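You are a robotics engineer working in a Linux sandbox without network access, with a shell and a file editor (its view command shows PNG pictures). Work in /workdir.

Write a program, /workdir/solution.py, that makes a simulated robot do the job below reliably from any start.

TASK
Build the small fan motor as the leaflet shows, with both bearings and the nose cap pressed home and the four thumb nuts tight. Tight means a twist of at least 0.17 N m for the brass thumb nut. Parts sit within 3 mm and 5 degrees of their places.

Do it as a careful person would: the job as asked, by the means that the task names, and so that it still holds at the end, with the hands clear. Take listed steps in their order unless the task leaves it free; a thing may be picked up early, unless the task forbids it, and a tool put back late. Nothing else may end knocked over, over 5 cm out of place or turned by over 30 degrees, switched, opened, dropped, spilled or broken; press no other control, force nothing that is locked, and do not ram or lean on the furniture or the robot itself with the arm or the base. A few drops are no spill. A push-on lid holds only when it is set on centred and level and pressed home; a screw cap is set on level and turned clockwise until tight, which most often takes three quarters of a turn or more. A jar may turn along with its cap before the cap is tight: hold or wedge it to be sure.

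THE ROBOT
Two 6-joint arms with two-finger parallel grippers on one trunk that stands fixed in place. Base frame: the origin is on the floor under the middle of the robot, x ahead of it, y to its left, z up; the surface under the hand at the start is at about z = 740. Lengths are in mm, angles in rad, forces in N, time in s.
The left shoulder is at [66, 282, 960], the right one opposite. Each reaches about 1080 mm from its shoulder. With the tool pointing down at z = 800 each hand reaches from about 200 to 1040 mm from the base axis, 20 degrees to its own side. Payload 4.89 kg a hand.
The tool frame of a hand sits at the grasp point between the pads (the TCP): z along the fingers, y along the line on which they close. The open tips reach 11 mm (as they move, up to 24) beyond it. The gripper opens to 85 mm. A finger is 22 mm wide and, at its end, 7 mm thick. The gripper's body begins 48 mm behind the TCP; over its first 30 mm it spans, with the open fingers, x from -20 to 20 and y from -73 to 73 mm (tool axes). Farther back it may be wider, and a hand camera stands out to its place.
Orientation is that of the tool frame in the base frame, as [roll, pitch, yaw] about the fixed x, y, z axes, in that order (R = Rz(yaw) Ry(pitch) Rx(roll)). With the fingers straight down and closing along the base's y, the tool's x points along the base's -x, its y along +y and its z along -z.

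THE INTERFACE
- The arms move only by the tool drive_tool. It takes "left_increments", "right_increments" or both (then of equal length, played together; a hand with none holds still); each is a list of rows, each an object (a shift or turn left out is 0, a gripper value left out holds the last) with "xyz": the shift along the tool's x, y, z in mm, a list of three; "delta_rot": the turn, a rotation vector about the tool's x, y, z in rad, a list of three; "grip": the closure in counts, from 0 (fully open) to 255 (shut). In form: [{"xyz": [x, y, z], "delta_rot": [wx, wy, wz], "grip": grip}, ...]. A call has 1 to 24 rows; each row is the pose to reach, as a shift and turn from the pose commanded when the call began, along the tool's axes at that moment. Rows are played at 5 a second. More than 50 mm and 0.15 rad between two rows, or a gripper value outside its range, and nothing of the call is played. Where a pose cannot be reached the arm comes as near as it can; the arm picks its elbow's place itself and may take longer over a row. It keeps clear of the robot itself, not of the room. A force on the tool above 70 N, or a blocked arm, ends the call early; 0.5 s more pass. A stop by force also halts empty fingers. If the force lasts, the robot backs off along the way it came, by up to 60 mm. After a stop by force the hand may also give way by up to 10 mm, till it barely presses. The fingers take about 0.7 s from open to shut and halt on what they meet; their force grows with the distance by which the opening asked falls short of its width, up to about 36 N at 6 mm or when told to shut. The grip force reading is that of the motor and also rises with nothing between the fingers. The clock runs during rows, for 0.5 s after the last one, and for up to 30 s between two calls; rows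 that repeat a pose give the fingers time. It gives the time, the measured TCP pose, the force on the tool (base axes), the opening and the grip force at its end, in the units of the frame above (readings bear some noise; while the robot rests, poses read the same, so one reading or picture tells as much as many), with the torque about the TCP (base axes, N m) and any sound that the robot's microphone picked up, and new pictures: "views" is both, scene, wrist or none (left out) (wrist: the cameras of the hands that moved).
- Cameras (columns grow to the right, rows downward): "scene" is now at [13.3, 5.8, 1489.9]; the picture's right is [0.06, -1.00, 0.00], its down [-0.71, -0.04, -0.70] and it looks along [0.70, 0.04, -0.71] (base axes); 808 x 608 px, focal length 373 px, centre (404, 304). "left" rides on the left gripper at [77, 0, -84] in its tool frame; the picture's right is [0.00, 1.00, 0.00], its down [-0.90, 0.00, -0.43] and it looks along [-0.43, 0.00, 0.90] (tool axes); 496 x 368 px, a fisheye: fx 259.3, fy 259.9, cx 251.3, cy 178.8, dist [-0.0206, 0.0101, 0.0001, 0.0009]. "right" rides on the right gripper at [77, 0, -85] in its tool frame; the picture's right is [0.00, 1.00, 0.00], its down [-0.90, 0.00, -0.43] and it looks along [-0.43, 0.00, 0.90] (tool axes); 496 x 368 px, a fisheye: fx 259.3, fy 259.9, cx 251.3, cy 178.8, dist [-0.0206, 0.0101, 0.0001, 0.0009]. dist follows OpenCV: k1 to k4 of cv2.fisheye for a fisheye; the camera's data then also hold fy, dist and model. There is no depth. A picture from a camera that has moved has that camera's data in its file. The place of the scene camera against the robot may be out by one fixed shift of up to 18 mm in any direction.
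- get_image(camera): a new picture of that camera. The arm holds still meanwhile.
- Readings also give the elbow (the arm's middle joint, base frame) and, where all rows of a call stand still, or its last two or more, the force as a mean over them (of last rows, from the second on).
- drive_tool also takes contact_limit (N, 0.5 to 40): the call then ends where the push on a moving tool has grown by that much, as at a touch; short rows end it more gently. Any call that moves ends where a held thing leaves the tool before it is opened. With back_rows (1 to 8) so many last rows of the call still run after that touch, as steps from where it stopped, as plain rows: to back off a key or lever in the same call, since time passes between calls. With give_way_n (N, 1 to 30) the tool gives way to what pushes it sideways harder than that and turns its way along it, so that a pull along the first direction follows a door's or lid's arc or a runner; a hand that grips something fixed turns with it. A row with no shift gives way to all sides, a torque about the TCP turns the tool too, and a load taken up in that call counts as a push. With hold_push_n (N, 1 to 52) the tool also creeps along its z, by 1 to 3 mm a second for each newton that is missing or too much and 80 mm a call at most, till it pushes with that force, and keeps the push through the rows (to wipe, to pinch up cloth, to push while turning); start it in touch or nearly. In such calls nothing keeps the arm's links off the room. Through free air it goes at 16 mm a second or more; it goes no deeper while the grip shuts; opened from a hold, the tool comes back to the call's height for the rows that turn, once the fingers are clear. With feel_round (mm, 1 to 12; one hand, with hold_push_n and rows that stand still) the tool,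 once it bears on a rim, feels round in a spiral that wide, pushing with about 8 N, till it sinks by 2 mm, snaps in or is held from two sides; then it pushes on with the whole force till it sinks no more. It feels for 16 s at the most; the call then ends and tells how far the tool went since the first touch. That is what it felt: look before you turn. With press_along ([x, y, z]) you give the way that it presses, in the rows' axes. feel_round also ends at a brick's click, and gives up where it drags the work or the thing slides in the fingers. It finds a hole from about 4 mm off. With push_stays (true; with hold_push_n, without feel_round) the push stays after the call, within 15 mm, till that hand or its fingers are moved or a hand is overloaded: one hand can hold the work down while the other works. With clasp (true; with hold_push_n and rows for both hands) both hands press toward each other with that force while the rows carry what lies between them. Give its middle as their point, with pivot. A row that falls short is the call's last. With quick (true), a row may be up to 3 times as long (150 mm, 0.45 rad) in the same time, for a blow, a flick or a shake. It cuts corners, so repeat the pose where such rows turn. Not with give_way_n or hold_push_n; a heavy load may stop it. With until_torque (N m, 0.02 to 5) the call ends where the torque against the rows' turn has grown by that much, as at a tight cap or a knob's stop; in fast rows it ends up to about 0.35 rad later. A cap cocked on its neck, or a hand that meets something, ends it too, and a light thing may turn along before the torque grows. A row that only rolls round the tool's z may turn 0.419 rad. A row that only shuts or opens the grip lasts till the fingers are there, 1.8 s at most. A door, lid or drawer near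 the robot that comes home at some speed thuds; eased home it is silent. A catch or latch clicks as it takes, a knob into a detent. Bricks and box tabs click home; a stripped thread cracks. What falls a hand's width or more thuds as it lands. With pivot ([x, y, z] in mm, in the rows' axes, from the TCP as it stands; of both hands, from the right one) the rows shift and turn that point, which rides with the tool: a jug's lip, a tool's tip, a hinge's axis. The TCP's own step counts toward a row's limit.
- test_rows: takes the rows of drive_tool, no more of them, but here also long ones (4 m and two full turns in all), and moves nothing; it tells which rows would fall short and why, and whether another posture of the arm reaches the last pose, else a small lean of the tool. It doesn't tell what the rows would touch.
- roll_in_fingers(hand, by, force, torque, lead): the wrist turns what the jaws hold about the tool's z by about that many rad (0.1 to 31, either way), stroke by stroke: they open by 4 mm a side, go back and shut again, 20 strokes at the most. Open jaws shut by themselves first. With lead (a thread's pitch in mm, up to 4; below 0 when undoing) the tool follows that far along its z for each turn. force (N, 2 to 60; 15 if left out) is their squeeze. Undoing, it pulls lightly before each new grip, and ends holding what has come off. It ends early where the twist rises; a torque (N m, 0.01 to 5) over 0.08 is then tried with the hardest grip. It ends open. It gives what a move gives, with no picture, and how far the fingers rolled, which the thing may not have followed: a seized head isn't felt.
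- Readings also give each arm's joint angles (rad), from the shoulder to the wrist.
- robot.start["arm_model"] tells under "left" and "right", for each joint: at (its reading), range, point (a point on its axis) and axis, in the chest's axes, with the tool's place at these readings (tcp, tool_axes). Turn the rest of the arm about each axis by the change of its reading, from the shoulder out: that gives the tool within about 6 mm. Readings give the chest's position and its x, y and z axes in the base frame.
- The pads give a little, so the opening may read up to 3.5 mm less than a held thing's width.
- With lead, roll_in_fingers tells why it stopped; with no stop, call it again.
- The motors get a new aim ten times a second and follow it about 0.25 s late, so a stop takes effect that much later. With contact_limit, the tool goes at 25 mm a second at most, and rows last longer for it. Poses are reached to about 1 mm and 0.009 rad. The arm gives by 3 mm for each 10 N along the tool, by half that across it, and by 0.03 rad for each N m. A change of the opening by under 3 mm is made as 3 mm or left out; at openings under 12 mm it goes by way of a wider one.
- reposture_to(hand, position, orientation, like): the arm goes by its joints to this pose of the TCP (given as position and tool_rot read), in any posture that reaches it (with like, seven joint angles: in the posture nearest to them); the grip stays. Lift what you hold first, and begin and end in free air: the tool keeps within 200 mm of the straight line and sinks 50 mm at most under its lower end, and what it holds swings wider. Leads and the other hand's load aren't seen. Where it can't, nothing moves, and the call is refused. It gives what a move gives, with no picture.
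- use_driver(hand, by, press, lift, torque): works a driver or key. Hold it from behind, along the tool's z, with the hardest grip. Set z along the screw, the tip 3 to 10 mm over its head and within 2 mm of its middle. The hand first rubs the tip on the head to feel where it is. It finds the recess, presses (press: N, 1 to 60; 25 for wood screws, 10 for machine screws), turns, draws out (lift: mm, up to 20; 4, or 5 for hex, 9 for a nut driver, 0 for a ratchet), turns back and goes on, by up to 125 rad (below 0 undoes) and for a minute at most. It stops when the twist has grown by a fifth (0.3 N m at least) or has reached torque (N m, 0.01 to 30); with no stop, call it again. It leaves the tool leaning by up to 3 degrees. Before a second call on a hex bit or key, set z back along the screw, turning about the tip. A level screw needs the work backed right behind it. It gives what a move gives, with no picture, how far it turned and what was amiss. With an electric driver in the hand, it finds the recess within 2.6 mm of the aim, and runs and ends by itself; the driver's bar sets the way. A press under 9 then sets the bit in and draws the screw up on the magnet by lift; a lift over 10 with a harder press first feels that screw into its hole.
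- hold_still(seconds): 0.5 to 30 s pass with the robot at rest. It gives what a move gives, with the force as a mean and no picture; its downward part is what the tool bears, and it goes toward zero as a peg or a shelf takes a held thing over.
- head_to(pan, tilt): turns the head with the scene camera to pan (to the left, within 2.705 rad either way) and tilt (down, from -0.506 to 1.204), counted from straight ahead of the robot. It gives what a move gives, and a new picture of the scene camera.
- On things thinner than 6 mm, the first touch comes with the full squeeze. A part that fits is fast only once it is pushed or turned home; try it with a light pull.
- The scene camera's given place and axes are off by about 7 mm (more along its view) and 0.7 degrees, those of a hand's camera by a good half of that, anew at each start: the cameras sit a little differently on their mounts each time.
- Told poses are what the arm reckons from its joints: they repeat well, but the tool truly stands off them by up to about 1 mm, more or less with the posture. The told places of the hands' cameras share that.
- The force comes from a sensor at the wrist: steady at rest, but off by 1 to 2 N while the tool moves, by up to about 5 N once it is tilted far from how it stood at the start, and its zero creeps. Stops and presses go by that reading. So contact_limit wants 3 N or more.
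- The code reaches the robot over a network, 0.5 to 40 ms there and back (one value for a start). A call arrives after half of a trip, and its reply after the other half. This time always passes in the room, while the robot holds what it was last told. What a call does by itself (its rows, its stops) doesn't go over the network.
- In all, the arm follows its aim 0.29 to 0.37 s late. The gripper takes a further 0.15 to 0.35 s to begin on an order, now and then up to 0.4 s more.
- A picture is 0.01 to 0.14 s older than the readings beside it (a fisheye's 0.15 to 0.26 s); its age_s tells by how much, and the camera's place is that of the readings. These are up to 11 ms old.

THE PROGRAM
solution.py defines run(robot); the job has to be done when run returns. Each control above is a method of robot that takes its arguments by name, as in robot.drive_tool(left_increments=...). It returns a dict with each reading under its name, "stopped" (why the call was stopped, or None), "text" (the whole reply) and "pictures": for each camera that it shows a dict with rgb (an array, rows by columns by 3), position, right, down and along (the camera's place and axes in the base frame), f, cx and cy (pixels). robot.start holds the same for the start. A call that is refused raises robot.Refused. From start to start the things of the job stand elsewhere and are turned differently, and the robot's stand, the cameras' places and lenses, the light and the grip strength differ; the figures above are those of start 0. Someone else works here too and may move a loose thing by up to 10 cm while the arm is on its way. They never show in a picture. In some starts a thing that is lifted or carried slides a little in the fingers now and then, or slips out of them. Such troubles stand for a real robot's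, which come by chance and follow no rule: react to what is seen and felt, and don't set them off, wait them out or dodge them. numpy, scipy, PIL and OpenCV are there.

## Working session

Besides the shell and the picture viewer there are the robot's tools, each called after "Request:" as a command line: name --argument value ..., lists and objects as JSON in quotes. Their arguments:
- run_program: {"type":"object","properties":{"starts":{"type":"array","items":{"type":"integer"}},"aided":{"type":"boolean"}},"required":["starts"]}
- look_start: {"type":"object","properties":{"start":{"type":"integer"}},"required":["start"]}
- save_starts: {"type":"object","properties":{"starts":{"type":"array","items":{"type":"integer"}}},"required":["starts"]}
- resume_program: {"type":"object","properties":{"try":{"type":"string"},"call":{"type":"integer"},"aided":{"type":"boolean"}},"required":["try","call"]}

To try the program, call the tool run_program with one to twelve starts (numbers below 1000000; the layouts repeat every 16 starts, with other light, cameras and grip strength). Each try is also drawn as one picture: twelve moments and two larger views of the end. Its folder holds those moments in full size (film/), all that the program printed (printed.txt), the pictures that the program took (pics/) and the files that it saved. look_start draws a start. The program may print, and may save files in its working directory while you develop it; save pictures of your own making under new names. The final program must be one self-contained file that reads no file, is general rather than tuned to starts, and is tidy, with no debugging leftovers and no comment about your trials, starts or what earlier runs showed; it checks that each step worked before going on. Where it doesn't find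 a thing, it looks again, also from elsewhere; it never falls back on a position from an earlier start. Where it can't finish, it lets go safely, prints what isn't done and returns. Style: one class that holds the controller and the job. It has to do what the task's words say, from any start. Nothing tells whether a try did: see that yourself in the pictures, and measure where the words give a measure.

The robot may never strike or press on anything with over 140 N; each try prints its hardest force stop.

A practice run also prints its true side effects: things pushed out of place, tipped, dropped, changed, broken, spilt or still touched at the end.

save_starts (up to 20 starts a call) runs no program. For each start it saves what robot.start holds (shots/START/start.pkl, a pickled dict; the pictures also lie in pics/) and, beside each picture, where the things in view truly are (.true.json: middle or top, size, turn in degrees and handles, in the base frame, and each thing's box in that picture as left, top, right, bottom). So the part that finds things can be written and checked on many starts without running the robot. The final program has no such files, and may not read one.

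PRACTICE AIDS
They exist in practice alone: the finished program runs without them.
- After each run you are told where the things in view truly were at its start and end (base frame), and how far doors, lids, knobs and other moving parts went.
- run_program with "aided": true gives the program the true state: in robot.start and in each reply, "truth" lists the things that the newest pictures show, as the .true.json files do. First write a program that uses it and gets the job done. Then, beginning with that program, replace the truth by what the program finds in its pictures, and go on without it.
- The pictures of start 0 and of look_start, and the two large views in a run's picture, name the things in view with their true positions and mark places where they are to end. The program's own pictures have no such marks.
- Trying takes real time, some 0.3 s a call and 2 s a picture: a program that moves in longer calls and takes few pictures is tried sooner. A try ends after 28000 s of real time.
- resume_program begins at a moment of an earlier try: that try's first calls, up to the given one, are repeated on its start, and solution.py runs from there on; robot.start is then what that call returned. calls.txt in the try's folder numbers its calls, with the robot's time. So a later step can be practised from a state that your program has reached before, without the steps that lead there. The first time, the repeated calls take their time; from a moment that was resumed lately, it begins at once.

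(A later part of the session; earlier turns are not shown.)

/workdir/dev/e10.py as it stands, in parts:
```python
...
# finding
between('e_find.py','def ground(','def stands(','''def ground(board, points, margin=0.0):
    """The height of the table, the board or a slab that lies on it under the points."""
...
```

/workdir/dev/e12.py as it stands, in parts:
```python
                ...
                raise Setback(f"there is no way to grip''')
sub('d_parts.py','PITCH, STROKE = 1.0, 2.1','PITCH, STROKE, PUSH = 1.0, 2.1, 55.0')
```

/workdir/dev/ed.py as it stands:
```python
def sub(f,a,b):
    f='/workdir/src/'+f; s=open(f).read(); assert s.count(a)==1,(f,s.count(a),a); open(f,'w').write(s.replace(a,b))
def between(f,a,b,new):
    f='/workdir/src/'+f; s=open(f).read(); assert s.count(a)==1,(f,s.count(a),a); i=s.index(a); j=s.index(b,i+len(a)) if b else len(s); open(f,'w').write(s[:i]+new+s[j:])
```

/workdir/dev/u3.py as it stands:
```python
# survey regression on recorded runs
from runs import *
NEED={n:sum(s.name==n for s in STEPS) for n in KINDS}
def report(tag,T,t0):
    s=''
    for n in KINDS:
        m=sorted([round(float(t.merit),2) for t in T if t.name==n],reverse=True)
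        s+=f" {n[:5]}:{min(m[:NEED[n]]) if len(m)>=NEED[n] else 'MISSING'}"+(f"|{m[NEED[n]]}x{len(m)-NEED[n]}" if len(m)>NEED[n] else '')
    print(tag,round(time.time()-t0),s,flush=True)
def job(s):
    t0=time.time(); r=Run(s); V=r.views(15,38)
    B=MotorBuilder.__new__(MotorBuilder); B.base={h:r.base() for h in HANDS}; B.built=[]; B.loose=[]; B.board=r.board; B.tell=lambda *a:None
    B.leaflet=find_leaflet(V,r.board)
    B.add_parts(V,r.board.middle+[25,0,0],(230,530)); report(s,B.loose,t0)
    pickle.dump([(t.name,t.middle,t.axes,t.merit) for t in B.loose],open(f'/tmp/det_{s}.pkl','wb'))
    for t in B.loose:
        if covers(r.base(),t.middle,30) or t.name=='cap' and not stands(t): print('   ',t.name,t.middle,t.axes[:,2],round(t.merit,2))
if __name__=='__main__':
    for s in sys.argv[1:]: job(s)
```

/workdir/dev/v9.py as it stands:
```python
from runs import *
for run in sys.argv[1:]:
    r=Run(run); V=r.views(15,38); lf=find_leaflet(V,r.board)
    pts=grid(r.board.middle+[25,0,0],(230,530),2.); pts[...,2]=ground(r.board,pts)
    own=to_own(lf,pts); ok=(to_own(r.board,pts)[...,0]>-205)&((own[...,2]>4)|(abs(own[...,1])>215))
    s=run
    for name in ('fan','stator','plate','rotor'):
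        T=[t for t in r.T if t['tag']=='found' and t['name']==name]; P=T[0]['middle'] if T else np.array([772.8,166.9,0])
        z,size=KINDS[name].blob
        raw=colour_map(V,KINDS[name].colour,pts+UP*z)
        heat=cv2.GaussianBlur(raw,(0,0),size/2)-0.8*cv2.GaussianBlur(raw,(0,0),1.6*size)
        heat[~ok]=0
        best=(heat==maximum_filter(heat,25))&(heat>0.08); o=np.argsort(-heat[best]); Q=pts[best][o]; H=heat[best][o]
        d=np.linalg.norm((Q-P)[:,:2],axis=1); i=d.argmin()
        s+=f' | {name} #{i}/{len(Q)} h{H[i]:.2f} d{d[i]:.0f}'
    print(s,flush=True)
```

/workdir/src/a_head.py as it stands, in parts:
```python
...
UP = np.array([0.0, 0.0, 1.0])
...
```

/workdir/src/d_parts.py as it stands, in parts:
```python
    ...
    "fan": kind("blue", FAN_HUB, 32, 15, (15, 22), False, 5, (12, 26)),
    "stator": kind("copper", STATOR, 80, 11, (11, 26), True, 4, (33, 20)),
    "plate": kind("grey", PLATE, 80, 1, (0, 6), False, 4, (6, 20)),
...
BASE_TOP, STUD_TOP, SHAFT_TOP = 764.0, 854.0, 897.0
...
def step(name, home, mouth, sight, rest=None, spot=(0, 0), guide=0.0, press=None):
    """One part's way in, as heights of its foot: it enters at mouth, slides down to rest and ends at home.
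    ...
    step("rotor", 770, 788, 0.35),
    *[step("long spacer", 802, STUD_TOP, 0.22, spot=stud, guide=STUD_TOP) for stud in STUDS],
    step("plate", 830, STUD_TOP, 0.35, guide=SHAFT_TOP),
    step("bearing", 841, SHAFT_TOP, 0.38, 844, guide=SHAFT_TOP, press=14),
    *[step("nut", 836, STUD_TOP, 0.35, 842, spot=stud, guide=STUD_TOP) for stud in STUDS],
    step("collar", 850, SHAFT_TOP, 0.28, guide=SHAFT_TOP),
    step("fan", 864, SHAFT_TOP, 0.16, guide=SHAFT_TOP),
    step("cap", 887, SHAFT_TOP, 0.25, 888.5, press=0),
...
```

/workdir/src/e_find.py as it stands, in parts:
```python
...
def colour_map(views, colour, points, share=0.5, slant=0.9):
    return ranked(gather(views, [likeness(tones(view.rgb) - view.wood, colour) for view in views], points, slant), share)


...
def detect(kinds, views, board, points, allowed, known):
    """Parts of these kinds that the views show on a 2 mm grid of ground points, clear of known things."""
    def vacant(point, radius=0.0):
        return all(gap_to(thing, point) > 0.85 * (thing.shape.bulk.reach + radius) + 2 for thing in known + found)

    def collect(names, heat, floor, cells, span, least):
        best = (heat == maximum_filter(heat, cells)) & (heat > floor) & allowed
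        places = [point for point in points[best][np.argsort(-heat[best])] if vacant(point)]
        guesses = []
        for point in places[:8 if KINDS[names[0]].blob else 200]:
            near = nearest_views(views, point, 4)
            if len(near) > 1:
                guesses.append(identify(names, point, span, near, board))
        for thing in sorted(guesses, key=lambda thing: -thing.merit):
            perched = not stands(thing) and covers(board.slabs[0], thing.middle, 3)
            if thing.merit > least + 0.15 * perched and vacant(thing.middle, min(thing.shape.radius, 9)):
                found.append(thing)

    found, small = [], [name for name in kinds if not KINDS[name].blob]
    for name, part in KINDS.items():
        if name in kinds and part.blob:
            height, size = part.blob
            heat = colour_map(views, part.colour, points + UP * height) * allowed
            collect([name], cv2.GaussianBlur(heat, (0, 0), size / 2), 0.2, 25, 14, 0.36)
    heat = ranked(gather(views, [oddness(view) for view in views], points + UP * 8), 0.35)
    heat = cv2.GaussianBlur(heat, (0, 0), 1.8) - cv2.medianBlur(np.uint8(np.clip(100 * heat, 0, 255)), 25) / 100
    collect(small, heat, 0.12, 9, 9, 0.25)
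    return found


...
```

```bash
cd /workdir; cat src/c_shapes.py; cat build.py
```

```text
def openness(height, eye):
    """From 0 for a face seen edge-on to 1 for one in clear view; height is that of the eye over the face."""
    return np.clip(3.5 * height / np.linalg.norm(eye), 0, 1)


class Shape:
    """A turned body (a closed profile of radius and height), a chamfered slab and circles drawn on them.

    slab is (half length, half width, chamfer, bottom, top); a mark is (x, y, radius, height, side it faces).
    bulk is the shape that it takes up, where that is more than what is matched in pictures.
    """

    def __init__(self, profile, slab=None, marks=(), spacing=2.2, crease=0.5, tint=None, bulk=None):
        self.profile = np.array(profile, float)
        self.slab, self.marks, self.spacing, self.crease, self.tint = slab, marks, spacing, crease, tint
        self.bulk = bulk or self
        self.height = max(self.profile[:, 1].max(), slab[4] if slab else 0)
        self.radius = self.profile[:, 0].max()
        self.reach = np.hypot(*slab[:2]) - 0.7 * slab[2] if slab else self.radius
        self.solid = np.zeros((int(4 * self.height) + 3, int(4 * self.radius) + 3), np.uint8)
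        cv2.fillPoly(self.solid, [(4 * self.profile + [0, 1]).round().astype(np.int32)], 1)
        self.solid = cv2.erode(self.solid, np.ones((5, 5)))

    def contains(self, points):
        x, y, z = np.moveaxis(points, -1, 0)
        rho = np.hypot(x, y)
        rows, columns = self.solid.shape
        inside = self.solid[np.clip(4 * z + 1, 0, rows - 1).astype(int), np.minimum(4 * rho, columns - 1).astype(int)] > 0
        if self.slab:
            length, width, chamfer, bottom, top = self.slab
            inside |= ((abs(x) < length - 0.5) & (abs(y) < width - 0.5) & (z > bottom + 0.5) & (z < top - 0.5)
                       & (abs(x) + abs(y) < length + width - chamfer - 0.7) & (rho > self.profile[:, 0].min()))
        return inside

    @cached_property
    def skin(self):
        """Points all over the surface."""
        pitch = max(3.0, 0.6 * self.spacing)
        pieces = []
        for start, end in zip(self.profile, np.roll(self.profile, -1, axis=0)):
            for radius, z in np.linspace(start, end, int(np.linalg.norm(end - start) / pitch) + 2)[:-1]:
                angle = np.linspace(0, 2 * np.pi, int(2 * np.pi * radius / pitch) + 2)[1:]
                pieces.append(np.column_stack([radius * np.cos(angle), radius * np.sin(angle), 0 * angle + z]))
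        if self.slab:
            length, width, chamfer, bottom, top = self.slab
            spans = (-length, length), (-width, width), (bottom, top)
            box = np.stack(np.meshgrid(*(np.linspace(a, b, int((b - a) / pitch) + 2) for a, b in spans)), -1).reshape(-1, 3)
            pieces.append(box[(abs(box[:, :2]).sum(axis=1) <= length + width - chamfer) & ~self.contains(box)])
        return np.vstack(pieces)

    def ring(self, radius, z, phase=0.0, x=0.0, y=0.0):
        count = int(np.clip(2 * np.pi * radius / self.spacing, 10, 48))
        angle = phase + (np.arange(count) + 0.5) * 2 * np.pi / count
        out = np.stack([np.cos(angle), np.sin(angle), np.zeros(count)], axis=1)
        return radius * out + [x, y, z], out @ QUARTER * (2 * np.pi * radius / count), out

    def line(self, start, end, weight):
        count = int(np.clip(np.linalg.norm(end - start) / self.spacing, 1, 28))
        step = (end - start) / count
        return start + (np.arange(count)[:, None] + 0.5) * step, np.tile(step, (count, 1)), np.full(count, weight)

    def turned_edges(self, eye):
        distance, phase = np.hypot(*eye[:2]) + 1e-6, np.arctan2(eye[1], eye[0])
        runs = np.roll(self.profile, -1, axis=0) - self.profile
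        normals = unit(runs[:, ::-1] * [1, -1])
        for i, (radius, z) in enumerate(self.profile):
            if radius == 0:
                continue
            points, steps, out = self.ring(radius, z, phase)
            facing = [n[0] * (out @ eye - radius) + n[1] * (eye[2] - z) for n in (normals[i - 1], normals[i])]
            crease = self.crease * (normals[i - 1] @ normals[i] < 0.5) * openness(np.minimum(*facing), eye)
            rim = 1.0 if normals[i - 1] @ runs[i] < 0 else 0.0
            yield points, steps, np.where(facing[0] * facing[1] < 0, rim, crease)
            if normals[i, 0] > 0.1:
                cosine = (radius - normals[i, 1] / normals[i, 0] * (eye[2] - z)) / distance
                for angle in phase + np.arccos(cosine) * np.array([-1, 1]) if abs(cosine) < 1 else ():
                    spoke = np.array([[np.cos(angle), np.sin(angle), 0], UP])
                    yield self.line(self.profile[i] @ spoke, (self.profile[i] + runs[i]) @ spoke, 1.0)

    def slab_edges(self, eye):
        length, width, chamfer, bottom, top = self.slab
        corner = np.array([[length, width - chamfer, 0], [length - chamfer, width, 0]])
        around = np.vstack([corner, corner[::-1] * [-1, 1, 1], -corner, corner[::-1] * [1, -1, 1]])
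        for start, end in zip(around, np.roll(around, -1, axis=0)):
            side = (eye - start) @ ((start - end) @ QUARTER) > 0
            for z, face in ((top, eye[2] > top), (bottom, eye[2] < bottom)):
                yield self.line(start + UP * z, end + UP * z, 1.0 if side != face else self.crease * side)

    def outline(self, eye):
        """Points, steps along the edge and weights of the edges seen from eye, in the shape's own frame."""
        pieces = [*self.turned_edges(eye), *(self.slab_edges(eye) if self.slab else ())]
        for x, y, radius, z, side in self.marks:
            points, steps, _ = self.ring(radius, z, 0.0, x, y)
            pieces.append((points, steps, np.full(len(points), openness(side * (eye[2] - z), eye))))
        points, steps, weights = (np.concatenate(column) for column in zip(*pieces))
        points, steps, weights = points[weights > 0], steps[weights > 0], weights[weights > 0]
        depths = np.geomspace(1.0, max(self.height, 2 * self.radius), 14)[:, None, None]
        seen = ~self.contains(points + depths * unit(eye - points)).any(axis=0)
        return points[seen], steps[seen], weights[seen]


def place(shape, middle, axes=np.eye(3)):
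    """A shape at a pose; axes[:, 2] runs from its foot to its top."""
    return SimpleNamespace(shape=shape, middle=np.array(middle, float), axes=axes)


def to_base(thing, points):
    return thing.middle + (points - UP * thing.shape.height / 2) @ thing.axes.T


def to_own(thing, points):
    return (points - thing.middle) @ thing.axes + UP * thing.shape.height / 2


def seen_edges(thing, view):
    """The thing's outline in a view: points, pixels, normals to the right of its way, and weights."""
    points, steps, weights = thing.shape.outline(to_own(thing, view.origin))
    points = to_base(thing, points)
    pixels = project(view, points)
    along = project(view, points + steps @ thing.axes.T / 10) - pixels
    weights = weights * np.minimum(10 * np.linalg.norm(along, axis=1) / 2, 1) * sample(view.free, pixels)
    return points, pixels, unit(along[:, ::-1] * [-1, 1]), weights


def find_edges(view, pixels, normals, reach, tint=None):
    """The nearest strong edge along each normal, as an offset in pixels and a weight."""
    steps = np.arange(-reach - 1, reach + 1.01, 0.5)
    places = pixels[:, None] + steps[:, None] * normals[:, None]
    colours = sample(view.rgb, places)
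    slope = (colours[:, 2:] - colours[:, :-2]) / (colours.mean(axis=(1, 2)) + 25)[:, None, None]
    if tint is None:
        slope = np.hypot(slope.mean(axis=2), 2 * slope.std(axis=2))
    else:
        slope = np.abs(slope @ tint)
    steps, rows = steps[1:-1], np.arange(len(pixels))
    peak = (slope[:, 1:-1] >= slope[:, 2:]) & (slope[:, 1:-1] >= slope[:, :-2])
    merit = peak * slope[:, 1:-1] * np.exp(-0.7 * (steps[1:-1] / reach) ** 2)
    best = merit.argmax(axis=1) + 1
    before, top, after = (slope[rows, best + k] for k in (-1, 0, 1))
    offset = steps[best] + 0.25 * np.clip((after - before) / (2 * top - before - after + 1e-6), -1, 1)
    weight = np.clip(top / 0.08, 0, 1) * (merit.max(axis=1) > 0) * sample(view.free, places).min(axis=1)
    return offset, weight


def pixel_rates(view, points, pixels):
    """How the pixels move for each millimetre that the points move: (3, points, 2)."""
    return (project(view, points + 0.01 * np.eye(3)[:, None]) - pixels) / 0.01


def fit(thing, views, slack, reaches=(3, 2, 2), mount_slack=0.0):
    """Moves the thing until its outline lies on the pictures' edges; returns the share of it that does.

    slack is a 6 x n matrix of the shifts and turns that it may make. With mount_slack the views'
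    common camera mount is fitted as well.
    """
    slack = block_diag(slack, mount_slack * np.eye(6))
    gone, share = np.zeros(slack.shape[1]), 0.0
    for reach in reaches:
        rows, misses, weights, wanted = [], [], [], 0.0
        for view in views:
            points, pixels, normals, seen = seen_edges(thing, view)
            if seen.sum() < 3:
                continue
            offset, weight = find_edges(view, pixels, normals, reach, thing.shape.tint)
            rate = (pixel_rates(view, points, pixels) * normals).sum(axis=2).T
            rows.append(np.hstack([rate, np.cross(points - thing.middle, rate), -rate @ view.axes,
                                   np.cross(rate, points - view.origin) @ view.axes / 200]) @ slack)
            misses.append(offset)
            weights.append(weight * seen)
            wanted += seen.sum()
        if not rows:
            return 0.0
        rows, misses, weights = np.vstack(rows), np.concatenate(misses), np.concatenate(weights)
        step = np.zeros(len(gone))
        for scale in reach / np.array([1, 2, 3, 3, 3]):
            trust = weights / (1 + ((misses - rows @ step) / scale) ** 2)
            step = np.linalg.solve(rows.T @ (rows * trust[:, None]) + np.eye(len(step)), rows.T @ (misses * trust) - gone)
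        gone, change = gone + step, slack @ step
        thing.middle, thing.axes = thing.middle + change[:3], turn(change[3:6]) @ thing.axes
        for view in views if mount_slack else ():
            remount(view, view.mount + change[6:])
        share = (weights * (np.abs(misses - rows @ step) < 0.8)).sum() / wanted
    return share


def support(thing, views, shifts=np.zeros((1, 3))):
    """For each shift of the thing, how well the pictures' edges run along its outline, and that outline's length."""
    total, length = np.zeros(len(shifts)), 0.0
    for view in views:
        points, pixels, normals, weights = seen_edges(thing, view)
        if weights.sum() < 3:
            continue
        x, y = normals.T
        grain = sample(view.grain, pixels + np.tensordot(shifts, pixel_rates(view, points, pixels), 1))
        total += grain.reshape(len(shifts), -1) @ (np.stack([x * x - y * y, 2 * x * y], axis=1) * weights[:, None]).ravel()
        length += weights.sum()
    return total, length
import glob,sys
text=''.join(open(f).read() for f in sorted(glob.glob('/workdir/src/[a-z]_*.py')))
if 'final' in sys.argv:
    text=''.join(l for l in text.splitlines(True) if '#DBG' not in l)
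else:
    text+=open('/workdir/dev/harness.py').read()
    for f in sys.argv[1:]: text+=open(f).read()
open('/workdir/solution.py','w').write(text); compile(text,'solution.py','exec'); print(len(text.splitlines()),'lines')
```

```bash
cd /workdir/dev; python3 - <<'E'
from ed import *
sub('e_find.py','''            heat = colour_map(views, part.colour, points + UP * height) * allowed
            collect([name], cv2.GaussianBlur(heat, (0, 0), size / 2), 0.2, 25, 14, 0.36)
''','''            heat = colour_map(views, part.colour, points + UP * height)
            heat = cv2.GaussianBlur(heat, (0, 0), size / 2) - 0.8 * cv2.GaussianBlur(heat, (0, 0), 1.6 * size)
            collect([name], heat * allowed, 0.08, 25, 14, 0.36)
''')
sub('d_parts.py','True, 4, (33, 20))','True, 4, (33, 28))')
E
time python3 v9.py 012_start2 013_start39 013_start41 013_start42 013_start32 013_start43 013_start35 013_start47
```

```text
012_start2 | fan #0/1 h0.55 d3 | stator #0/1 h0.24 d1 | plate #0/15 h0.59 d1 | rotor #1/23 h0.60 d7
013_start39 | fan #0/1 h0.54 d3 | stator #0/1 h0.23 d1 | plate #0/14 h0.62 d1 | rotor #1/22 h0.57 d5
013_start41 | fan #0/1 h0.54 d2 | stator #0/1 h0.24 d2 | plate #0/13 h0.60 d2 | rotor #2/24 h0.56 d4
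013_start42 | fan #0/1 h0.54 d3 | stator #0/1 h0.21 d5 | plate #0/12 h0.58 d1 | rotor #0/26 h0.61 d1
013_start32 | fan #0/1 h0.54 d3 | stator #0/1 h0.20 d3 | plate #0/14 h0.63 d2 | rotor #1/25 h0.60 d6
013_start43 | fan #0/1 h0.54 d3 | stator #0/1 h0.22 d4 | plate #0/14 h0.60 d2 | rotor #0/26 h0.61 d5
013_start35 | fan #0/1 h0.54 d3 | stator #0/1 h0.23 d2 | plate #0/13 h0.55 d2 | rotor #0/24 h0.60 d6
013_start47 | fan #0/1 h0.54 d3 | stator #0/1 h0.24 d1 | plate #0/11 h0.65 d1 | rotor #0/26 h0.67 d3
real	0m23.808s
user	0m23.886s
sys	0m0.602s
```

```bash
cd /workdir/dev; python3 - <<'E'
from ed import *
sub('d_parts.py','step("long spacer", 802, STUD_TOP, 0.22,','step("long spacer", 802, STUD_TOP, 0.25,')
sub('d_parts.py','step("plate", 830, STUD_TOP, 0.35,','step("plate", 830, STUD_TOP, 0.4,')
sub('d_parts.py','step("bearing", 841, SHAFT_TOP, 0.38,','step("bearing", 841, SHAFT_TOP, 0.41,')
sub('d_parts.py','step("fan", 864, SHAFT_TOP, 0.16,','step("fan", 864, SHAFT_TOP, 0.14,')
E
(python3 u3.py 012_start2 013_start39 013_start41 > /tmp/a.txt 2>&1 &  python3 u3.py 013_start42 013_start32 013_start43 > /tmp/b.txt 2>&1; wait); cat /tmp/a.txt /tmp/b.txt
```

```text
012_start2 58  beari:0.84 short:0.76 long :0.55|0.34x5 colla:0.75 nut:0.74 cap:0.78 fan:0.58 stato:0.69 plate:0.85 rotor:0.6
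    cap [ 921.73 -325.1   750.8 ] [-1.    0.08  0.  ] 0.78
013_start39 65  beari:0.72 short:0.73|0.36x1 long :0.37|0.3x6 colla:0.71 nut:0.51 cap:0.83 fan:0.58 stato:0.69 plate:0.83 rotor:0.63
013_start41 67  beari:0.62|0.42x1 short:0.56 long :0.66|0.36x5 colla:0.79 nut:0.75 cap:0.83 fan:0.58 stato:0.73 plate:0.85 rotor:0.63
013_start42 61  beari:0.53 short:0.6 long :0.67|0.3x3 colla:0.72 nut:0.77 cap:0.8 fan:0.55 stato:0.69 plate:0.86 rotor:0.61
013_start32 67  beari:0.66 short:0.72 long :0.6|0.33x4 colla:0.77 nut:0.7 cap:0.68 fan:0.55 stato:0.67 plate:0.82 rotor:0.59
    cap [ 970.51 -306.94  750.8 ] [-0.99  0.16  0.  ] 0.68
013_start43 62  beari:0.83 short:0.69 long :0.68|0.28x4 colla:0.76 nut:0.5 cap:0.82 fan:0.59 stato:0.71 plate:0.83 rotor:0.58
```

```bash
cd /workdir; python3 build.py; cd dev; (timeout 500 python3 mock.py 19 0.15 1 2>&1 | tail -5; grep -c SETBACK /tmp/log.txt; grep -E "SETBACK|PUSH|Trace|Error" /tmp/log.txt | cut -c1-160 | head -30)
```

```text
1717 lines
The motor is built.
t 1251.0000000001473
6
c0 v0 t186 r8 SETBACK the short spacer slipped out of the fingers
c0 v0 t227 r15 SETBACK the fingers missed the short spacer
c0 v0 t680 r39 SETBACK the bearing has slid in the fingers
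c0 v0 t861 r50 SETBACK the nut has slid in the fingers
c0 v0 t1156 r69 SETBACK the cap slipped out of the fingers
c0 v0 t1192 r70 SETBACK the cap has slid in the fingers
```

Request:
run_program --starts '[32,33,34,35,36,38,39,40,41,43,46,47]' --aided true

```text
start 32: the program ran to its end; ended at 2638 s after 737 calls; force stops 0; side effects: none; picture: runs/014_start32/film.png
truly, at the start (base frame, mm): short spacer middle [685.0, 375.0, 763.0], turned 110.0 degrees; long spacer middle [770.0, -263.0, 766.0], turned -95.0 degrees; short spacer middle [775.0, 340.0, 763.0], turned -101.0 degrees; long spacer middle [636.0, -61.0, 754.0], turned -161.0 degrees; short spacer middle [722.0, 298.0, 763.0], turned 58.0 degrees; long spacer middle [863.0, -393.0, 754.0], turned -70.0 degrees; short spacer middle [882.0, 413.0, 763.0], turned -95.0 degrees; long spacer middle [765.0, -375.0, 754.0], turned -124.0 degrees; wound stator middle [646.0, 217.0, 770.0], turned 175.0 degrees; cage rotor middle [826.0, 155.0, 815.0], turned 89.0 degrees; motor front plate middle [731.0, -126.0, 761.0], turned -117.0 degrees; shaft collar middle [799.0, 405.0, 759.0], turned 139.0 degrees; blue fan middle [889.0, -166.0, 763.0], turned -170.0 degrees; sealed bearing middle [640.0, 337.0, 754.0], turned -144.0 degrees; sealed bearing middle [721.0, 417.0, 756.0], turned 45.0 degrees; brass thumb nut middle [934.0, -33.0, 764.0], turned 13.0 degrees
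truly, at the end (base frame, mm): short spacer middle [778.0, 61.0, 775.0], turned 113.0 degrees; long spacer middle [779.0, 61.0, 816.0], turned -126.0 degrees; short spacer middle [779.0, -1.0, 775.0], turned -71.0 degrees; long spacer middle [841.0, 0.0, 816.0], turned -172.0 degrees; long spacer middle [779.0, -1.0, 816.0], turned -54.0 degrees; wound stator middle [810.0, 30.0, 794.0], turned 180.0 degrees; cage rotor middle [810.0, 30.0, 833.0], turned 88.0 degrees; motor front plate middle [810.0, 30.0, 839.0], turned -90.0 degrees; shaft collar middle [810.0, 30.0, 857.0], turned 144.0 degrees; blue fan middle [806.0, 28.0, 875.0], turned -162.0 degrees; sealed bearing middle [810.0, 30.0, 845.0], turned -154.0 degrees; brass thumb nut middle [779.0, 61.0, 848.0], turned -20.0 degrees; brass thumb nut middle [841.0, -1.0, 848.0], turned -56.0 degrees; brass thumb nut middle [779.0, -1.0, 848.0], turned 20.0 degrees; brass thumb nut middle [841.0, 61.0, 848.0], turned -85.0 degrees; nose cap middle [810.0, 30.0, 899.0], turned 108.0 degrees
The motor is built.
real 6420 s cpu 177 s

start 33: the program ran to its end; ended at 2448 s after 674 calls; force stops 0; side effects: none; picture: runs/014_start33/film.png
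truly, at the start (base frame, mm): short spacer middle [556.0, 247.0, 763.0], turned -90.0 degrees; long spacer middle [625.0, -292.0, 766.0], turned 116.0 degrees; short spacer middle [732.0, 342.0, 763.0], turned 47.0 degrees; long spacer middle [766.0, -44.0, 766.0], turned 142.0 degrees; short spacer middle [535.0, 315.0, 763.0], turned -90.0 degrees; long spacer middle [590.0, -422.0, 754.0], turned 96.0 degrees; short spacer middle [755.0, 312.0, 763.0], turned 34.0 degrees; long spacer middle [646.0, -398.0, 766.0], turned 70.0 degrees; wound stator middle [540.0, 156.0, 770.0], turned -144.0 degrees; cage rotor middle [703.0, 145.0, 815.0], turned 149.0 degrees; motor front plate middle [522.0, -238.0, 761.0], turned 7.0 degrees; shaft collar middle [672.0, 306.0, 759.0], turned 57.0 degrees; blue fan middle [720.0, -189.0, 763.0], turned -90.0 degrees; sealed bearing middle [779.0, 217.0, 756.0], turned -106.0 degrees; sealed bearing middle [648.0, 438.0, 744.0], turned -58.0 degrees; brass thumb nut middle [721.0, -292.0, 764.0], turned -19.0 degrees
truly, at the end (base frame, mm): short spacer middle [692.0, -51.0, 775.0], turned -45.0 degrees; long spacer middle [630.0, 11.0, 816.0], turned 82.0 degrees; short spacer middle [630.0, 11.0, 775.0], turned -46.0 degrees; long spacer middle [691.0, -51.0, 816.0], turned 81.0 degrees; short spacer middle [630.0, -51.0, 775.0], turned 98.0 degrees; long spacer middle [630.0, -51.0, 816.0], turned 85.0 degrees; wound stator middle [660.0, -20.0, 794.0], turned 180.0 degrees; cage rotor middle [660.0, -20.0, 833.0], turned 147.0 degrees; motor front plate middle [661.0, -20.0, 839.0], turned 90.0 degrees; shaft collar middle [661.0, -19.0, 857.0], turned 57.0 degrees; blue fan middle [657.0, -21.0, 875.0], turned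 -162.0 degrees; sealed bearing middle [661.0, -20.0, 845.0], turned -105.0 degrees; brass thumb nut middle [629.0, -51.0, 848.0], turned -89.0 degrees; brass thumb nut middle [691.0, -51.0, 848.0], turned -26.0 degrees; brass thumb nut middle [629.0, 11.0, 848.0], turned 38.0 degrees; brass thumb nut middle [691.0, 11.0, 848.0], turned 6.0 degrees
The motor is built.
real 6115 s cpu 205 s

start 34: the program ran to its end; ended at 2521 s after 707 calls; force stops 0; side effects: none; picture: runs/014_start34/film.png
truly, at the start (base frame, mm): short spacer middle [565.0, 248.0, 763.0], turned -124.0 degrees; long spacer middle [563.0, -312.0, 766.0], turned -81.0 degrees; short spacer middle [784.0, 281.0, 763.0], turned -102.0 degrees; long spacer middle [866.0, -221.0, 754.0], turned 130.0 degrees; short spacer middle [566.0, 330.0, 763.0], turned 2.0 degrees; long spacer middle [728.0, -390.0, 766.0], turned 140.0 degrees; short spacer middle [617.0, 361.0, 763.0], turned -114.0 degrees; long spacer middle [765.0, -436.0, 754.0], turned -63.0 degrees; wound stator middle [572.0, 4.0, 770.0], turned -166.0 degrees; cage rotor middle [773.0, 167.0, 815.0], turned -100.0 degrees; motor front plate middle [567.0, -241.0, 761.0], turned -14.0 degrees; shaft collar middle [849.0, 342.0, 759.0], turned 49.0 degrees; blue fan middle [770.0, -189.0, 763.0], turned -90.0 degrees; sealed bearing middle [639.0, 207.0, 756.0], turned 23.0 degrees; sealed bearing middle [692.0, 300.0, 756.0], turned -135.0 degrees; brass thumb nut middle [721.0, -344.0, 764.0], turned 39.0 degrees
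truly, at the end (base frame, mm): short spacer middle [679.0, 11.0, 775.0], turned -98.0 degrees; long spacer middle [679.0, -50.0, 816.0], turned -82.0 degrees; long spacer middle [741.0, -50.0, 816.0], turned 115.0 degrees; short spacer middle [678.0, -50.0, 775.0], turned 60.0 degrees; short spacer middle [740.0, -50.0, 775.0], turned -67.0 degrees; long spacer middle [679.0, 12.0, 816.0], turned -81.0 degrees; wound stator middle [709.0, -20.0, 794.0], turned 180.0 degrees; cage rotor middle [709.0, -20.0, 833.0], turned -121.0 degrees; motor front plate middle [710.0, -20.0, 839.0], turned 0.0 degrees; shaft collar middle [710.0, -19.0, 857.0], turned 49.0 degrees; blue fan middle [710.0, -23.0, 875.0], turned -90.0 degrees; sealed bearing middle [710.0, -20.0, 845.0], turned -7.0 degrees; brass thumb nut middle [678.0, -50.0, 848.0], turned 58.0 degrees; brass thumb nut middle [678.0, 12.0, 848.0], turned 123.0 degrees; brass thumb nut middle [740.0, 11.0, 848.0], turned 43.0 degrees; brass thumb nut middle [740.0, -51.0, 848.0], turned 27.0 degrees
The motor is built.
real 6121 s cpu 222 s

start 35: the program ran to its end; ended at 2067 s after 548 calls; force stops 0; side effects: none; picture: runs/014_start35/film.png
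truly, at the start (base frame, mm): short spacer middle [804.0, 356.0, 763.0], turned 166.0 degrees; long spacer middle [508.0, -247.0, 766.0], turned 167.0 degrees; short spacer middle [712.0, 401.0, 763.0], turned -118.0 degrees; long spacer middle [623.0, -231.0, 766.0], turned 29.0 degrees; short spacer middle [814.0, 408.0, 751.0], turned 162.0 degrees; long spacer middle [789.0, -356.0, 766.0], turned 35.0 degrees; short spacer middle [544.0, 431.0, 751.0], turned 140.0 degrees; long spacer middle [677.0, -388.0, 754.0], turned -164.0 degrees; wound stator middle [517.0, 2.0, 770.0], turned 38.0 degrees; cage rotor middle [763.0, 137.0, 815.0], turned -146.0 degrees; motor front plate middle [505.0, -122.0, 761.0], turned -2.0 degrees; shaft collar middle [780.0, 437.0, 749.0], turned 2.0 degrees; blue fan middle [720.0, -139.0, 763.0], turned -90.0 degrees; sealed bearing middle [484.0, 283.0, 751.0], turned 164.0 degrees; sealed bearing middle [711.0, 341.0, 756.0], turned 16.0 degrees; brass thumb nut middle [616.0, -187.0, 764.0], turned -107.0 degrees
truly, at the end (base frame, mm): short spacer middle [691.0, 61.0, 775.0], turned -159.0 degrees; long spacer middle [629.0, -1.0, 816.0], turned 171.0 degrees; short spacer middle [629.0, -1.0, 775.0], turned -67.0 degrees; long spacer middle [691.0, 61.0, 816.0], turned 83.0 degrees; short spacer middle [692.0, -1.0, 775.0], turned 125.0 degrees; long spacer middle [630.0, 61.0, 816.0], turned 5.0 degrees; short spacer middle [630.0, 61.0, 775.0], turned -142.0 degrees; long spacer middle [638.0, -26.0, 778.0], turned -169.0 degrees; wound stator middle [660.0, 30.0, 794.0], turned 0.0 degrees; cage rotor middle [660.0, 30.0, 833.0], turned -146.0 degrees; motor front plate middle [505.0, -122.0, 761.0], turned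 -2.0 degrees; shaft collar middle [845.0, 453.0, 749.0], turned -115.0 degrees; blue fan middle [720.0, -139.0, 763.0], turned -90.0 degrees; sealed bearing middle [484.0, 283.0, 751.0], turned 164.0 degrees; brass thumb nut middle [616.0, -187.0, 764.0], turned -107.0 degrees; brass thumb nut middle [728.0, -366.0, 752.0], turned -119.0 degrees
Not done: the long spacer is not where it was; still to be built in: long spacer, plate, bearing, nut, nut, nut, nut, collar, fan, cap
real 4209 s cpu 817 s

start 36: the program ran to its end; ended at 2479 s after 700 calls; force stops 0; side effects: none; picture: runs/014_start36/film.png
truly, at the start (base frame, mm): short spacer middle [685.0, 187.0, 763.0], turned 170.0 degrees; long spacer middle [849.0, -416.0, 766.0], turned -150.0 degrees; short spacer middle [838.0, 261.0, 763.0], turned 87.0 degrees; long spacer middle [942.0, -149.0, 766.0], turned -161.0 degrees; short spacer middle [674.0, 291.0, 751.0], turned -65.0 degrees; long spacer middle [867.0, -506.0, 766.0], turned -104.0 degrees; short spacer middle [787.0, 179.0, 763.0], turned 65.0 degrees; long spacer middle [676.0, -450.0, 766.0], turned 99.0 degrees; wound stator middle [783.0, 56.0, 770.0], turned 30.0 degrees; cage rotor middle [663.0, 30.0, 815.0], turned -113.0 degrees; motor front plate middle [658.0, -333.0, 761.0], turned 84.0 degrees; shaft collar middle [836.0, 187.0, 759.0], turned 26.0 degrees; blue fan middle [870.0, -289.0, 763.0], turned -90.0 degrees; sealed bearing middle [953.0, 118.0, 756.0], turned 102.0 degrees; sealed bearing middle [756.0, 338.0, 744.0], turned -110.0 degrees; brass thumb nut middle [638.0, -207.0, 752.0], turned 91.0 degrees
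truly, at the end (base frame, mm): short spacer middle [780.0, -150.0, 775.0], turned -82.0 degrees; long spacer middle [780.0, -151.0, 816.0], turned -144.0 degrees; short spacer middle [780.0, -88.0, 775.0], turned 125.0 degrees; long spacer middle [780.0, -88.0, 816.0], turned -130.0 degrees; short spacer middle [842.0, -89.0, 775.0], turned 112.0 degrees; long spacer middle [842.0, -88.0, 816.0], turned 115.0 degrees; wound stator middle [810.0, -120.0, 794.0], turned 0.0 degrees; cage rotor middle [810.0, -119.0, 833.0], turned -115.0 degrees; motor front plate middle [811.0, -119.0, 839.0], turned 90.0 degrees; shaft collar middle [811.0, -119.0, 857.0], turned 28.0 degrees; blue fan middle [811.0, -123.0, 875.0], turned -90.0 degrees; sealed bearing middle [811.0, -119.0, 845.0], turned 105.0 degrees; brass thumb nut middle [779.0, -89.0, 848.0], turned 80.0 degrees; brass thumb nut middle [780.0, -151.0, 848.0], turned -51.0 degrees; brass thumb nut middle [841.0, -88.0, 848.0], turned 115.0 degrees; brass thumb nut middle [842.0, -150.0, 848.0], turned -88.0 degrees
The motor is built.
real 6062 s cpu 172 s

start 38: the program ran to its end; ended at 2501 s after 670 calls; force stops 0; side effects: none; picture: runs/014_start38/film.png
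truly, at the start (base frame, mm): short spacer middle [766.0, 396.0, 751.0], turned 139.0 degrees; long spacer middle [560.0, -219.0, 766.0], turned -136.0 degrees; short spacer middle [690.0, 415.0, 763.0], turned 37.0 degrees; long spacer middle [741.0, -68.0, 766.0], turned -34.0 degrees; short spacer middle [471.0, 462.0, 763.0], turned -37.0 degrees; long spacer middle [616.0, -256.0, 766.0], turned 145.0 degrees; short spacer middle [618.0, 497.0, 751.0], turned -41.0 degrees; long spacer middle [580.0, -289.0, 766.0], turned 89.0 degrees; wound stator middle [468.0, 67.0, 770.0], turned -158.0 degrees; cage rotor middle [711.0, 208.0, 815.0], turned 155.0 degrees; motor front plate middle [501.0, -131.0, 761.0], turned -123.0 degrees; shaft collar middle [686.0, 456.0, 759.0], turned -162.0 degrees; blue fan middle [654.0, -103.0, 763.0], turned -2.0 degrees; sealed bearing middle [521.0, 293.0, 756.0], turned 102.0 degrees; sealed bearing middle [574.0, 413.0, 756.0], turned -35.0 degrees; brass thumb nut middle [770.0, -280.0, 752.0], turned 134.0 degrees
truly, at the end (base frame, mm): short spacer middle [641.0, 49.0, 775.0], turned 113.0 degrees; long spacer middle [579.0, 50.0, 816.0], turned -121.0 degrees; short spacer middle [579.0, 49.0, 775.0], turned 70.0 degrees; long spacer middle [641.0, 50.0, 816.0], turned -39.0 degrees; short spacer middle [579.0, 112.0, 775.0], turned 74.0 degrees; long spacer middle [579.0, 112.0, 816.0], turned 35.0 degrees; wound stator middle [610.0, 81.0, 794.0], turned 180.0 degrees; cage rotor middle [610.0, 80.0, 833.0], turned 153.0 degrees; motor front plate middle [610.0, 81.0, 839.0], turned -180.0 degrees; shaft collar middle [610.0, 81.0, 857.0], turned -162.0 degrees; blue fan middle [614.0, 80.0, 875.0],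 turned -18.0 degrees; sealed bearing middle [610.0, 81.0, 845.0], turned 104.0 degrees; brass thumb nut middle [641.0, 49.0, 848.0], turned 122.0 degrees; brass thumb nut middle [579.0, 112.0, 848.0], turned -56.0 degrees; brass thumb nut middle [579.0, 50.0, 848.0], turned 44.0 degrees; brass thumb nut middle [641.0, 111.0, 848.0], turned 100.0 degrees
The motor is built.
real 6145 s cpu 202 s

start 39: the program ran to its end; ended at 1899 s after 520 calls; force stops 0; side effects: none; picture: runs/014_start39/film.png
truly, at the start (base frame, mm): short spacer middle [569.0, 233.0, 763.0], turned 53.0 degrees; long spacer middle [530.0, -292.0, 746.0], turned 90.0 degrees; short spacer middle [624.0, 363.0, 751.0], turned 98.0 degrees; long spacer middle [630.0, -379.0, 766.0], turned 93.0 degrees; short spacer middle [588.0, 358.0, 751.0], turned -26.0 degrees; long spacer middle [813.0, -481.0, 754.0], turned -115.0 degrees; short spacer middle [715.0, 363.0, 751.0], turned -20.0 degrees; long spacer middle [747.0, -502.0, 754.0], turned 66.0 degrees; wound stator middle [564.0, 26.0, 770.0], turned 177.0 degrees; cage rotor middle [713.0, 111.0, 815.0], turned -27.0 degrees; motor front plate middle [620.0, -230.0, 761.0], turned -90.0 degrees; shaft collar middle [753.0, 208.0, 759.0], turned 17.0 degrees; blue fan middle [770.0, -239.0, 763.0], turned -90.0 degrees; sealed bearing middle [564.0, 146.0, 756.0], turned -69.0 degrees; sealed bearing middle [659.0, 326.0, 753.0], turned -176.0 degrees; brass thumb nut middle [887.0, -222.0, 755.0], turned -27.0 degrees
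truly, at the end (base frame, mm): short spacer middle [741.0, -40.0, 775.0], turned 119.0 degrees; long spacer middle [741.0, -101.0, 816.0], turned -4.0 degrees; short spacer middle [740.0, -101.0, 775.0], turned 148.0 degrees; long spacer middle [679.0, -101.0, 816.0], turned 137.0 degrees; short spacer middle [679.0, -39.0, 775.0], turned 22.0 degrees; long spacer middle [679.0, -39.0, 816.0], turned -129.0 degrees; short spacer middle [678.0, -101.0, 775.0], turned 17.0 degrees; long spacer middle [741.0, -39.0, 816.0], turned 82.0 degrees; wound stator middle [709.0, -71.0, 794.0], turned 180.0 degrees; cage rotor middle [709.0, -70.0, 833.0], turned -28.0 degrees; motor front plate middle [709.0, -71.0, 839.0], turned -90.0 degrees; shaft collar middle [753.0, 208.0, 759.0], turned 17.0 degrees; blue fan middle [770.0, -239.0, 763.0], turned -90.0 degrees; sealed bearing middle [709.0, -71.0, 845.0], turned 98.0 degrees; brass thumb nut middle [887.0, -222.0, 755.0], turned -27.0 degrees; brass thumb nut middle [741.0, -39.0, 848.0], turned 113.0 degrees
Not done: no nut was found; still to be built in: nut, collar, fan, cap
real 4993 s cpu 223 s

start 40: the program ran to its end; ended at 2538 s after 675 calls; force stops 0; side effects: none; picture: runs/014_start40/film.png
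truly, at the start (base frame, mm): short spacer middle [548.0, 246.0, 763.0], turned 147.0 degrees; long spacer middle [589.0, -319.0, 766.0], turned 134.0 degrees; short spacer middle [540.0, 359.0, 763.0], turned -98.0 degrees; long spacer middle [622.0, -276.0, 766.0], turned 75.0 degrees; short spacer middle [530.0, 390.0, 751.0], turned -150.0 degrees; long spacer middle [705.0, -428.0, 754.0], turned 31.0 degrees; short spacer middle [793.0, 381.0, 746.0], turned 176.0 degrees; long spacer middle [627.0, -383.0, 766.0], turned 2.0 degrees; wound stator middle [514.0, -43.0, 770.0], turned 139.0 degrees; cage rotor middle [686.0, 118.0, 815.0], turned -91.0 degrees; motor front plate middle [556.0, -189.0, 761.0], turned -155.0 degrees; shaft collar middle [664.0, 267.0, 759.0], turned -92.0 degrees; blue fan middle [720.0, -189.0, 763.0], turned -90.0 degrees; sealed bearing middle [811.0, 60.0, 753.0], turned -101.0 degrees; sealed bearing middle [710.0, 450.0, 744.0], turned -115.0 degrees; brass thumb nut middle [706.0, -340.0, 764.0], turned -113.0 degrees
truly, at the end (base frame, mm): long spacer middle [630.0, -51.0, 816.0], turned 103.0 degrees; short spacer middle [629.0, -51.0, 775.0], turned -15.0 degrees; long spacer middle [691.0, -51.0, 816.0], turned 59.0 degrees; short spacer middle [630.0, 11.0, 775.0], turned -117.0 degrees; long spacer middle [630.0, 11.0, 816.0], turned 15.0 degrees; short spacer middle [692.0, -51.0, 775.0], turned -61.0 degrees; wound stator middle [660.0, -20.0, 794.0], turned 180.0 degrees; cage rotor middle [660.0, -20.0, 833.0], turned -91.0 degrees; motor front plate middle [660.0, -20.0, 839.0], turned -180.0 degrees; shaft collar middle [660.0, -20.0, 857.0], turned -92.0 degrees; blue fan middle [661.0, -24.0,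 875.0], turned -90.0 degrees; sealed bearing middle [660.0, -20.0, 845.0], turned -105.0 degrees; brass thumb nut middle [691.0, -51.0, 848.0], turned -124.0 degrees; brass thumb nut middle [691.0, 11.0, 848.0], turned -125.0 degrees; brass thumb nut middle [629.0, 11.0, 848.0], turned 53.0 degrees; brass thumb nut middle [629.0, -51.0, 848.0], turned -123.0 degrees
The motor is built.
real 5891 s cpu 242 s

start 41: the program ran to its end; ended at 2695 s after 745 calls; force stops 0; side effects: none; picture: runs/014_start41/film.png
truly, at the start (base frame, mm): short spacer middle [685.0, 343.0, 763.0], turned 8.0 degrees; long spacer middle [634.0, -413.0, 754.0], turned -143.0 degrees; short spacer middle [873.0, 363.0, 763.0], turned 14.0 degrees; long spacer middle [782.0, -218.0, 766.0], turned 108.0 degrees; short spacer middle [962.0, 332.0, 751.0], turned 33.0 degrees; long spacer middle [819.0, -425.0, 754.0], turned -66.0 degrees; short spacer middle [815.0, 335.0, 763.0], turned 60.0 degrees; long spacer middle [674.0, -407.0, 766.0], turned 57.0 degrees; wound stator middle [715.0, 119.0, 770.0], turned -123.0 degrees; cage rotor middle [652.0, -30.0, 815.0], turned 81.0 degrees; motor front plate middle [681.0, -234.0, 761.0], turned -89.0 degrees; shaft collar middle [692.0, 396.0, 747.0], turned -42.0 degrees; blue fan middle [865.0, -171.0, 763.0], turned 4.0 degrees; sealed bearing middle [831.0, 385.0, 744.0], turned 68.0 degrees; brass thumb nut middle [954.0, -253.0, 764.0], turned 110.0 degrees; brass thumb nut middle [722.0, -420.0, 752.0], turned -123.0 degrees
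truly, at the end (base frame, mm): short spacer middle [779.0, -52.0, 775.0], turned -15.0 degrees; short spacer middle [779.0, 10.0, 775.0], turned 72.0 degrees; long spacer middle [779.0, -52.0, 816.0], turned 108.0 degrees; short spacer middle [841.0, -52.0, 775.0], turned 66.0 degrees; long spacer middle [779.0, 10.0, 816.0], turned 43.0 degrees; wound stator middle [810.0, -22.0, 794.0], turned -90.0 degrees; cage rotor middle [810.0, -21.0, 833.0], turned 80.0 degrees; motor front plate middle [810.0, -21.0, 839.0], turned 0.0 degrees; shaft collar middle [810.0, -21.0, 857.0], turned 33.0 degrees; blue fan middle [814.0, -22.0, 875.0], turned -18.0 degrees; sealed bearing middle [810.0, -21.0, 845.0], turned -165.0 degrees; brass thumb nut middle [779.0, 10.0, 848.0], turned 96.0 degrees; brass thumb nut middle [841.0, -52.0, 848.0], turned -134.0 degrees; brass thumb nut middle [841.0, 10.0, 848.0], turned 34.0 degrees; brass thumb nut middle [779.0, -52.0, 848.0], turned -24.0 degrees; nose cap middle [810.0, -21.0, 899.0], turned 80.0 degrees
The motor is built.
real 6518 s cpu 198 s

start 43: the program ran to its end; ended at 2387 s after 653 calls; force stops 0; side effects: none; picture: runs/014_start43/film.png
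truly, at the start (base frame, mm): short spacer middle [485.0, 300.0, 763.0], turned -90.0 degrees; long spacer middle [515.0, -274.0, 766.0], turned -118.0 degrees; short spacer middle [665.0, 414.0, 763.0], turned -64.0 degrees; long spacer middle [643.0, -272.0, 766.0], turned -177.0 degrees; short spacer middle [490.0, 418.0, 763.0], turned 126.0 degrees; long spacer middle [524.0, -389.0, 754.0], turned -111.0 degrees; short spacer middle [733.0, 344.0, 763.0], turned -67.0 degrees; long spacer middle [537.0, -351.0, 766.0], turned 35.0 degrees; wound stator middle [459.0, 66.0, 770.0], turned 104.0 degrees; cage rotor middle [643.0, 166.0, 815.0], turned -83.0 degrees; motor front plate middle [477.0, -145.0, 761.0], turned 176.0 degrees; shaft collar middle [738.0, 390.0, 759.0], turned 75.0 degrees; blue fan middle [670.0, -139.0, 763.0], turned -90.0 degrees; sealed bearing middle [665.0, 285.0, 756.0], turned -74.0 degrees; sealed bearing middle [592.0, 352.0, 756.0], turned -31.0 degrees; brass thumb nut middle [817.0, -135.0, 750.0], turned 77.0 degrees
truly, at the end (base frame, mm): long spacer middle [578.0, -1.0, 816.0], turned -100.0 degrees; short spacer middle [640.0, -2.0, 775.0], turned -29.0 degrees; long spacer middle [579.0, 60.0, 816.0], turned 168.0 degrees; short spacer middle [578.0, 61.0, 775.0], turned 159.0 degrees; long spacer middle [640.0, -2.0, 816.0], turned -127.0 degrees; short spacer middle [578.0, -1.0, 775.0], turned -25.0 degrees; wound stator middle [609.0, 29.0, 794.0], turned 90.0 degrees; cage rotor middle [609.0, 29.0, 833.0], turned -82.0 degrees; motor front plate middle [609.0, 29.0, 839.0], turned 179.0 degrees; shaft collar middle [609.0, 29.0, 857.0], turned 74.0 degrees; blue fan middle [610.0, 26.0, 875.0], turned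 -91.0 degrees; sealed bearing middle [609.0, 29.0, 845.0], turned -75.0 degrees; brass thumb nut middle [640.0, 60.0, 848.0], turned 156.0 degrees; brass thumb nut middle [640.0, -2.0, 848.0], turned 64.0 degrees; brass thumb nut middle [578.0, -1.0, 848.0], turned 103.0 degrees; brass thumb nut middle [578.0, 61.0, 848.0], turned 93.0 degrees
The motor is built.
real 5922 s cpu 177 s

start 46: the program ran to its end; ended at 2575 s after 686 calls; force stops 0; side effects: none; picture: runs/014_start46/film.png
truly, at the start (base frame, mm): short spacer middle [963.0, 384.0, 751.0], turned 62.0 degrees; long spacer middle [665.0, -270.0, 766.0], turned -36.0 degrees; short spacer middle [875.0, 440.0, 751.0], turned 53.0 degrees; long spacer middle [954.0, -244.0, 766.0], turned 128.0 degrees; short spacer middle [687.0, 455.0, 751.0], turned 7.0 degrees; long spacer middle [759.0, -308.0, 766.0], turned -65.0 degrees; short spacer middle [725.0, 342.0, 763.0], turned 1.0 degrees; long spacer middle [671.0, -394.0, 754.0], turned -178.0 degrees; wound stator middle [804.0, 211.0, 770.0], turned -98.0 degrees; cage rotor middle [700.0, -10.0, 815.0], turned -120.0 degrees; motor front plate middle [712.0, -149.0, 761.0], turned 43.0 degrees; shaft collar middle [762.0, 360.0, 759.0], turned -42.0 degrees; blue fan middle [889.0, -137.0, 763.0], turned 0.0 degrees; sealed bearing middle [646.0, 335.0, 756.0], turned -98.0 degrees; sealed bearing middle [822.0, 461.0, 744.0], turned 23.0 degrees; brass thumb nut middle [638.0, -48.0, 752.0], turned 82.0 degrees
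truly, at the end (base frame, mm): short spacer middle [780.0, 61.0, 775.0], turned 17.0 degrees; long spacer middle [780.0, -2.0, 816.0], turned -70.0 degrees; short spacer middle [780.0, -1.0, 775.0], turned 60.0 degrees; long spacer middle [780.0, 60.0, 816.0], turned 167.0 degrees; wound stator middle [810.0, 30.0, 794.0], turned 0.0 degrees; cage rotor middle [811.0, 30.0, 833.0], turned -122.0 degrees; motor front plate middle [811.0, 30.0, 839.0], turned 0.0 degrees; shaft collar middle [811.0, 30.0, 857.0], turned -42.0 degrees; blue fan middle [815.0, 29.0, 875.0], turned -18.0 degrees; sealed bearing middle [811.0, 30.0, 845.0], turned -100.0 degrees; brass thumb nut middle [842.0, -1.0, 848.0], turned 68.0 degrees; brass thumb nut middle [779.0, 61.0, 848.0], turned 4.0 degrees; brass thumb nut middle [841.0, 61.0, 848.0], turned -70.0 degrees; brass thumb nut middle [780.0, -1.0, 848.0], turned 30.0 degrees; nose cap middle [811.0, 30.0, 899.0], turned 168.0 degrees; khaki work shorts middle [778.0, -694.0, 775.0], its own corners (two of the hem, then the upper outer ends) [[765.0, -742.0, 741.0], [886.0, -734.0, 741.0], [895.0, -626.0, 744.0], [747.0, -602.0, 743.0]], the middle of its top edge [851.0, -673.0, 741.0], 17% lying open
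The motor is built.
real 6117 s cpu 187 s

start 47: the program ran to its end; ended at 2138 s after 562 calls; force stops 0; side effects: none; picture: runs/014_start47/film.png
truly, at the start (base frame, mm): short spacer middle [621.0, 306.0, 751.0], turned -115.0 degrees; long spacer middle [749.0, -376.0, 766.0], turned -139.0 degrees; short spacer middle [756.0, 266.0, 763.0], turned 139.0 degrees; long spacer middle [584.0, -383.0, 754.0], turned 46.0 degrees; short spacer middle [632.0, 247.0, 763.0], turned -4.0 degrees; long spacer middle [701.0, -528.0, 754.0], turned 96.0 degrees; short spacer middle [811.0, 187.0, 763.0], turned -44.0 degrees; long spacer middle [766.0, -527.0, 754.0], turned -115.0 degrees; wound stator middle [626.0, -171.0, 770.0], turned 125.0 degrees; cage rotor middle [717.0, 17.0, 815.0], turned -86.0 degrees; motor front plate middle [670.0, -280.0, 761.0], turned -90.0 degrees; shaft collar middle [878.0, 268.0, 759.0], turned 42.0 degrees; blue fan middle [820.0, -288.0, 763.0], turned -90.0 degrees; sealed bearing middle [899.0, 11.0, 756.0], turned -51.0 degrees; sealed bearing middle [799.0, 255.0, 756.0], turned 129.0 degrees; brass thumb nut middle [637.0, -426.0, 764.0], turned -60.0 degrees
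truly, at the end (base frame, mm): short spacer middle [729.0, -89.0, 775.0], turned -65.0 degrees; long spacer middle [729.0, -150.0, 816.0], turned -124.0 degrees; long spacer middle [650.0, -308.0, 772.0], turned 71.0 degrees; short spacer middle [791.0, -88.0, 775.0], turned -18.0 degrees; long spacer middle [729.0, -89.0, 816.0], turned 82.0 degrees; short spacer middle [729.0, -151.0, 775.0], turned 3.0 degrees; wound stator middle [760.0, -120.0, 794.0], turned 90.0 degrees; cage rotor middle [760.0, -120.0, 833.0], turned -83.0 degrees; motor front plate middle [670.0, -280.0, 761.0], turned -90.0 degrees; shaft collar middle [878.0, 268.0, 759.0], turned 42.0 degrees; blue fan middle [820.0, -288.0, 763.0], turned -90.0 degrees; sealed bearing middle [899.0, 11.0, 756.0], turned -51.0 degrees; brass thumb nut middle [637.0, -426.0, 764.0], turned -60.0 degrees; brass thumb nut middle [697.0, -465.0, 764.0], turned 2.0 degrees; brass thumb nut middle [913.0, -333.0, 752.0], turned 100.0 degrees; brass thumb nut middle [621.0, -492.0, 764.0], turned -101.0 degrees
Not done: there is no way to grip the long spacer; still to be built in: long spacer, plate, bearing, nut, nut, nut, nut, collar, fan, cap
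real 4140 s cpu 733 s
```

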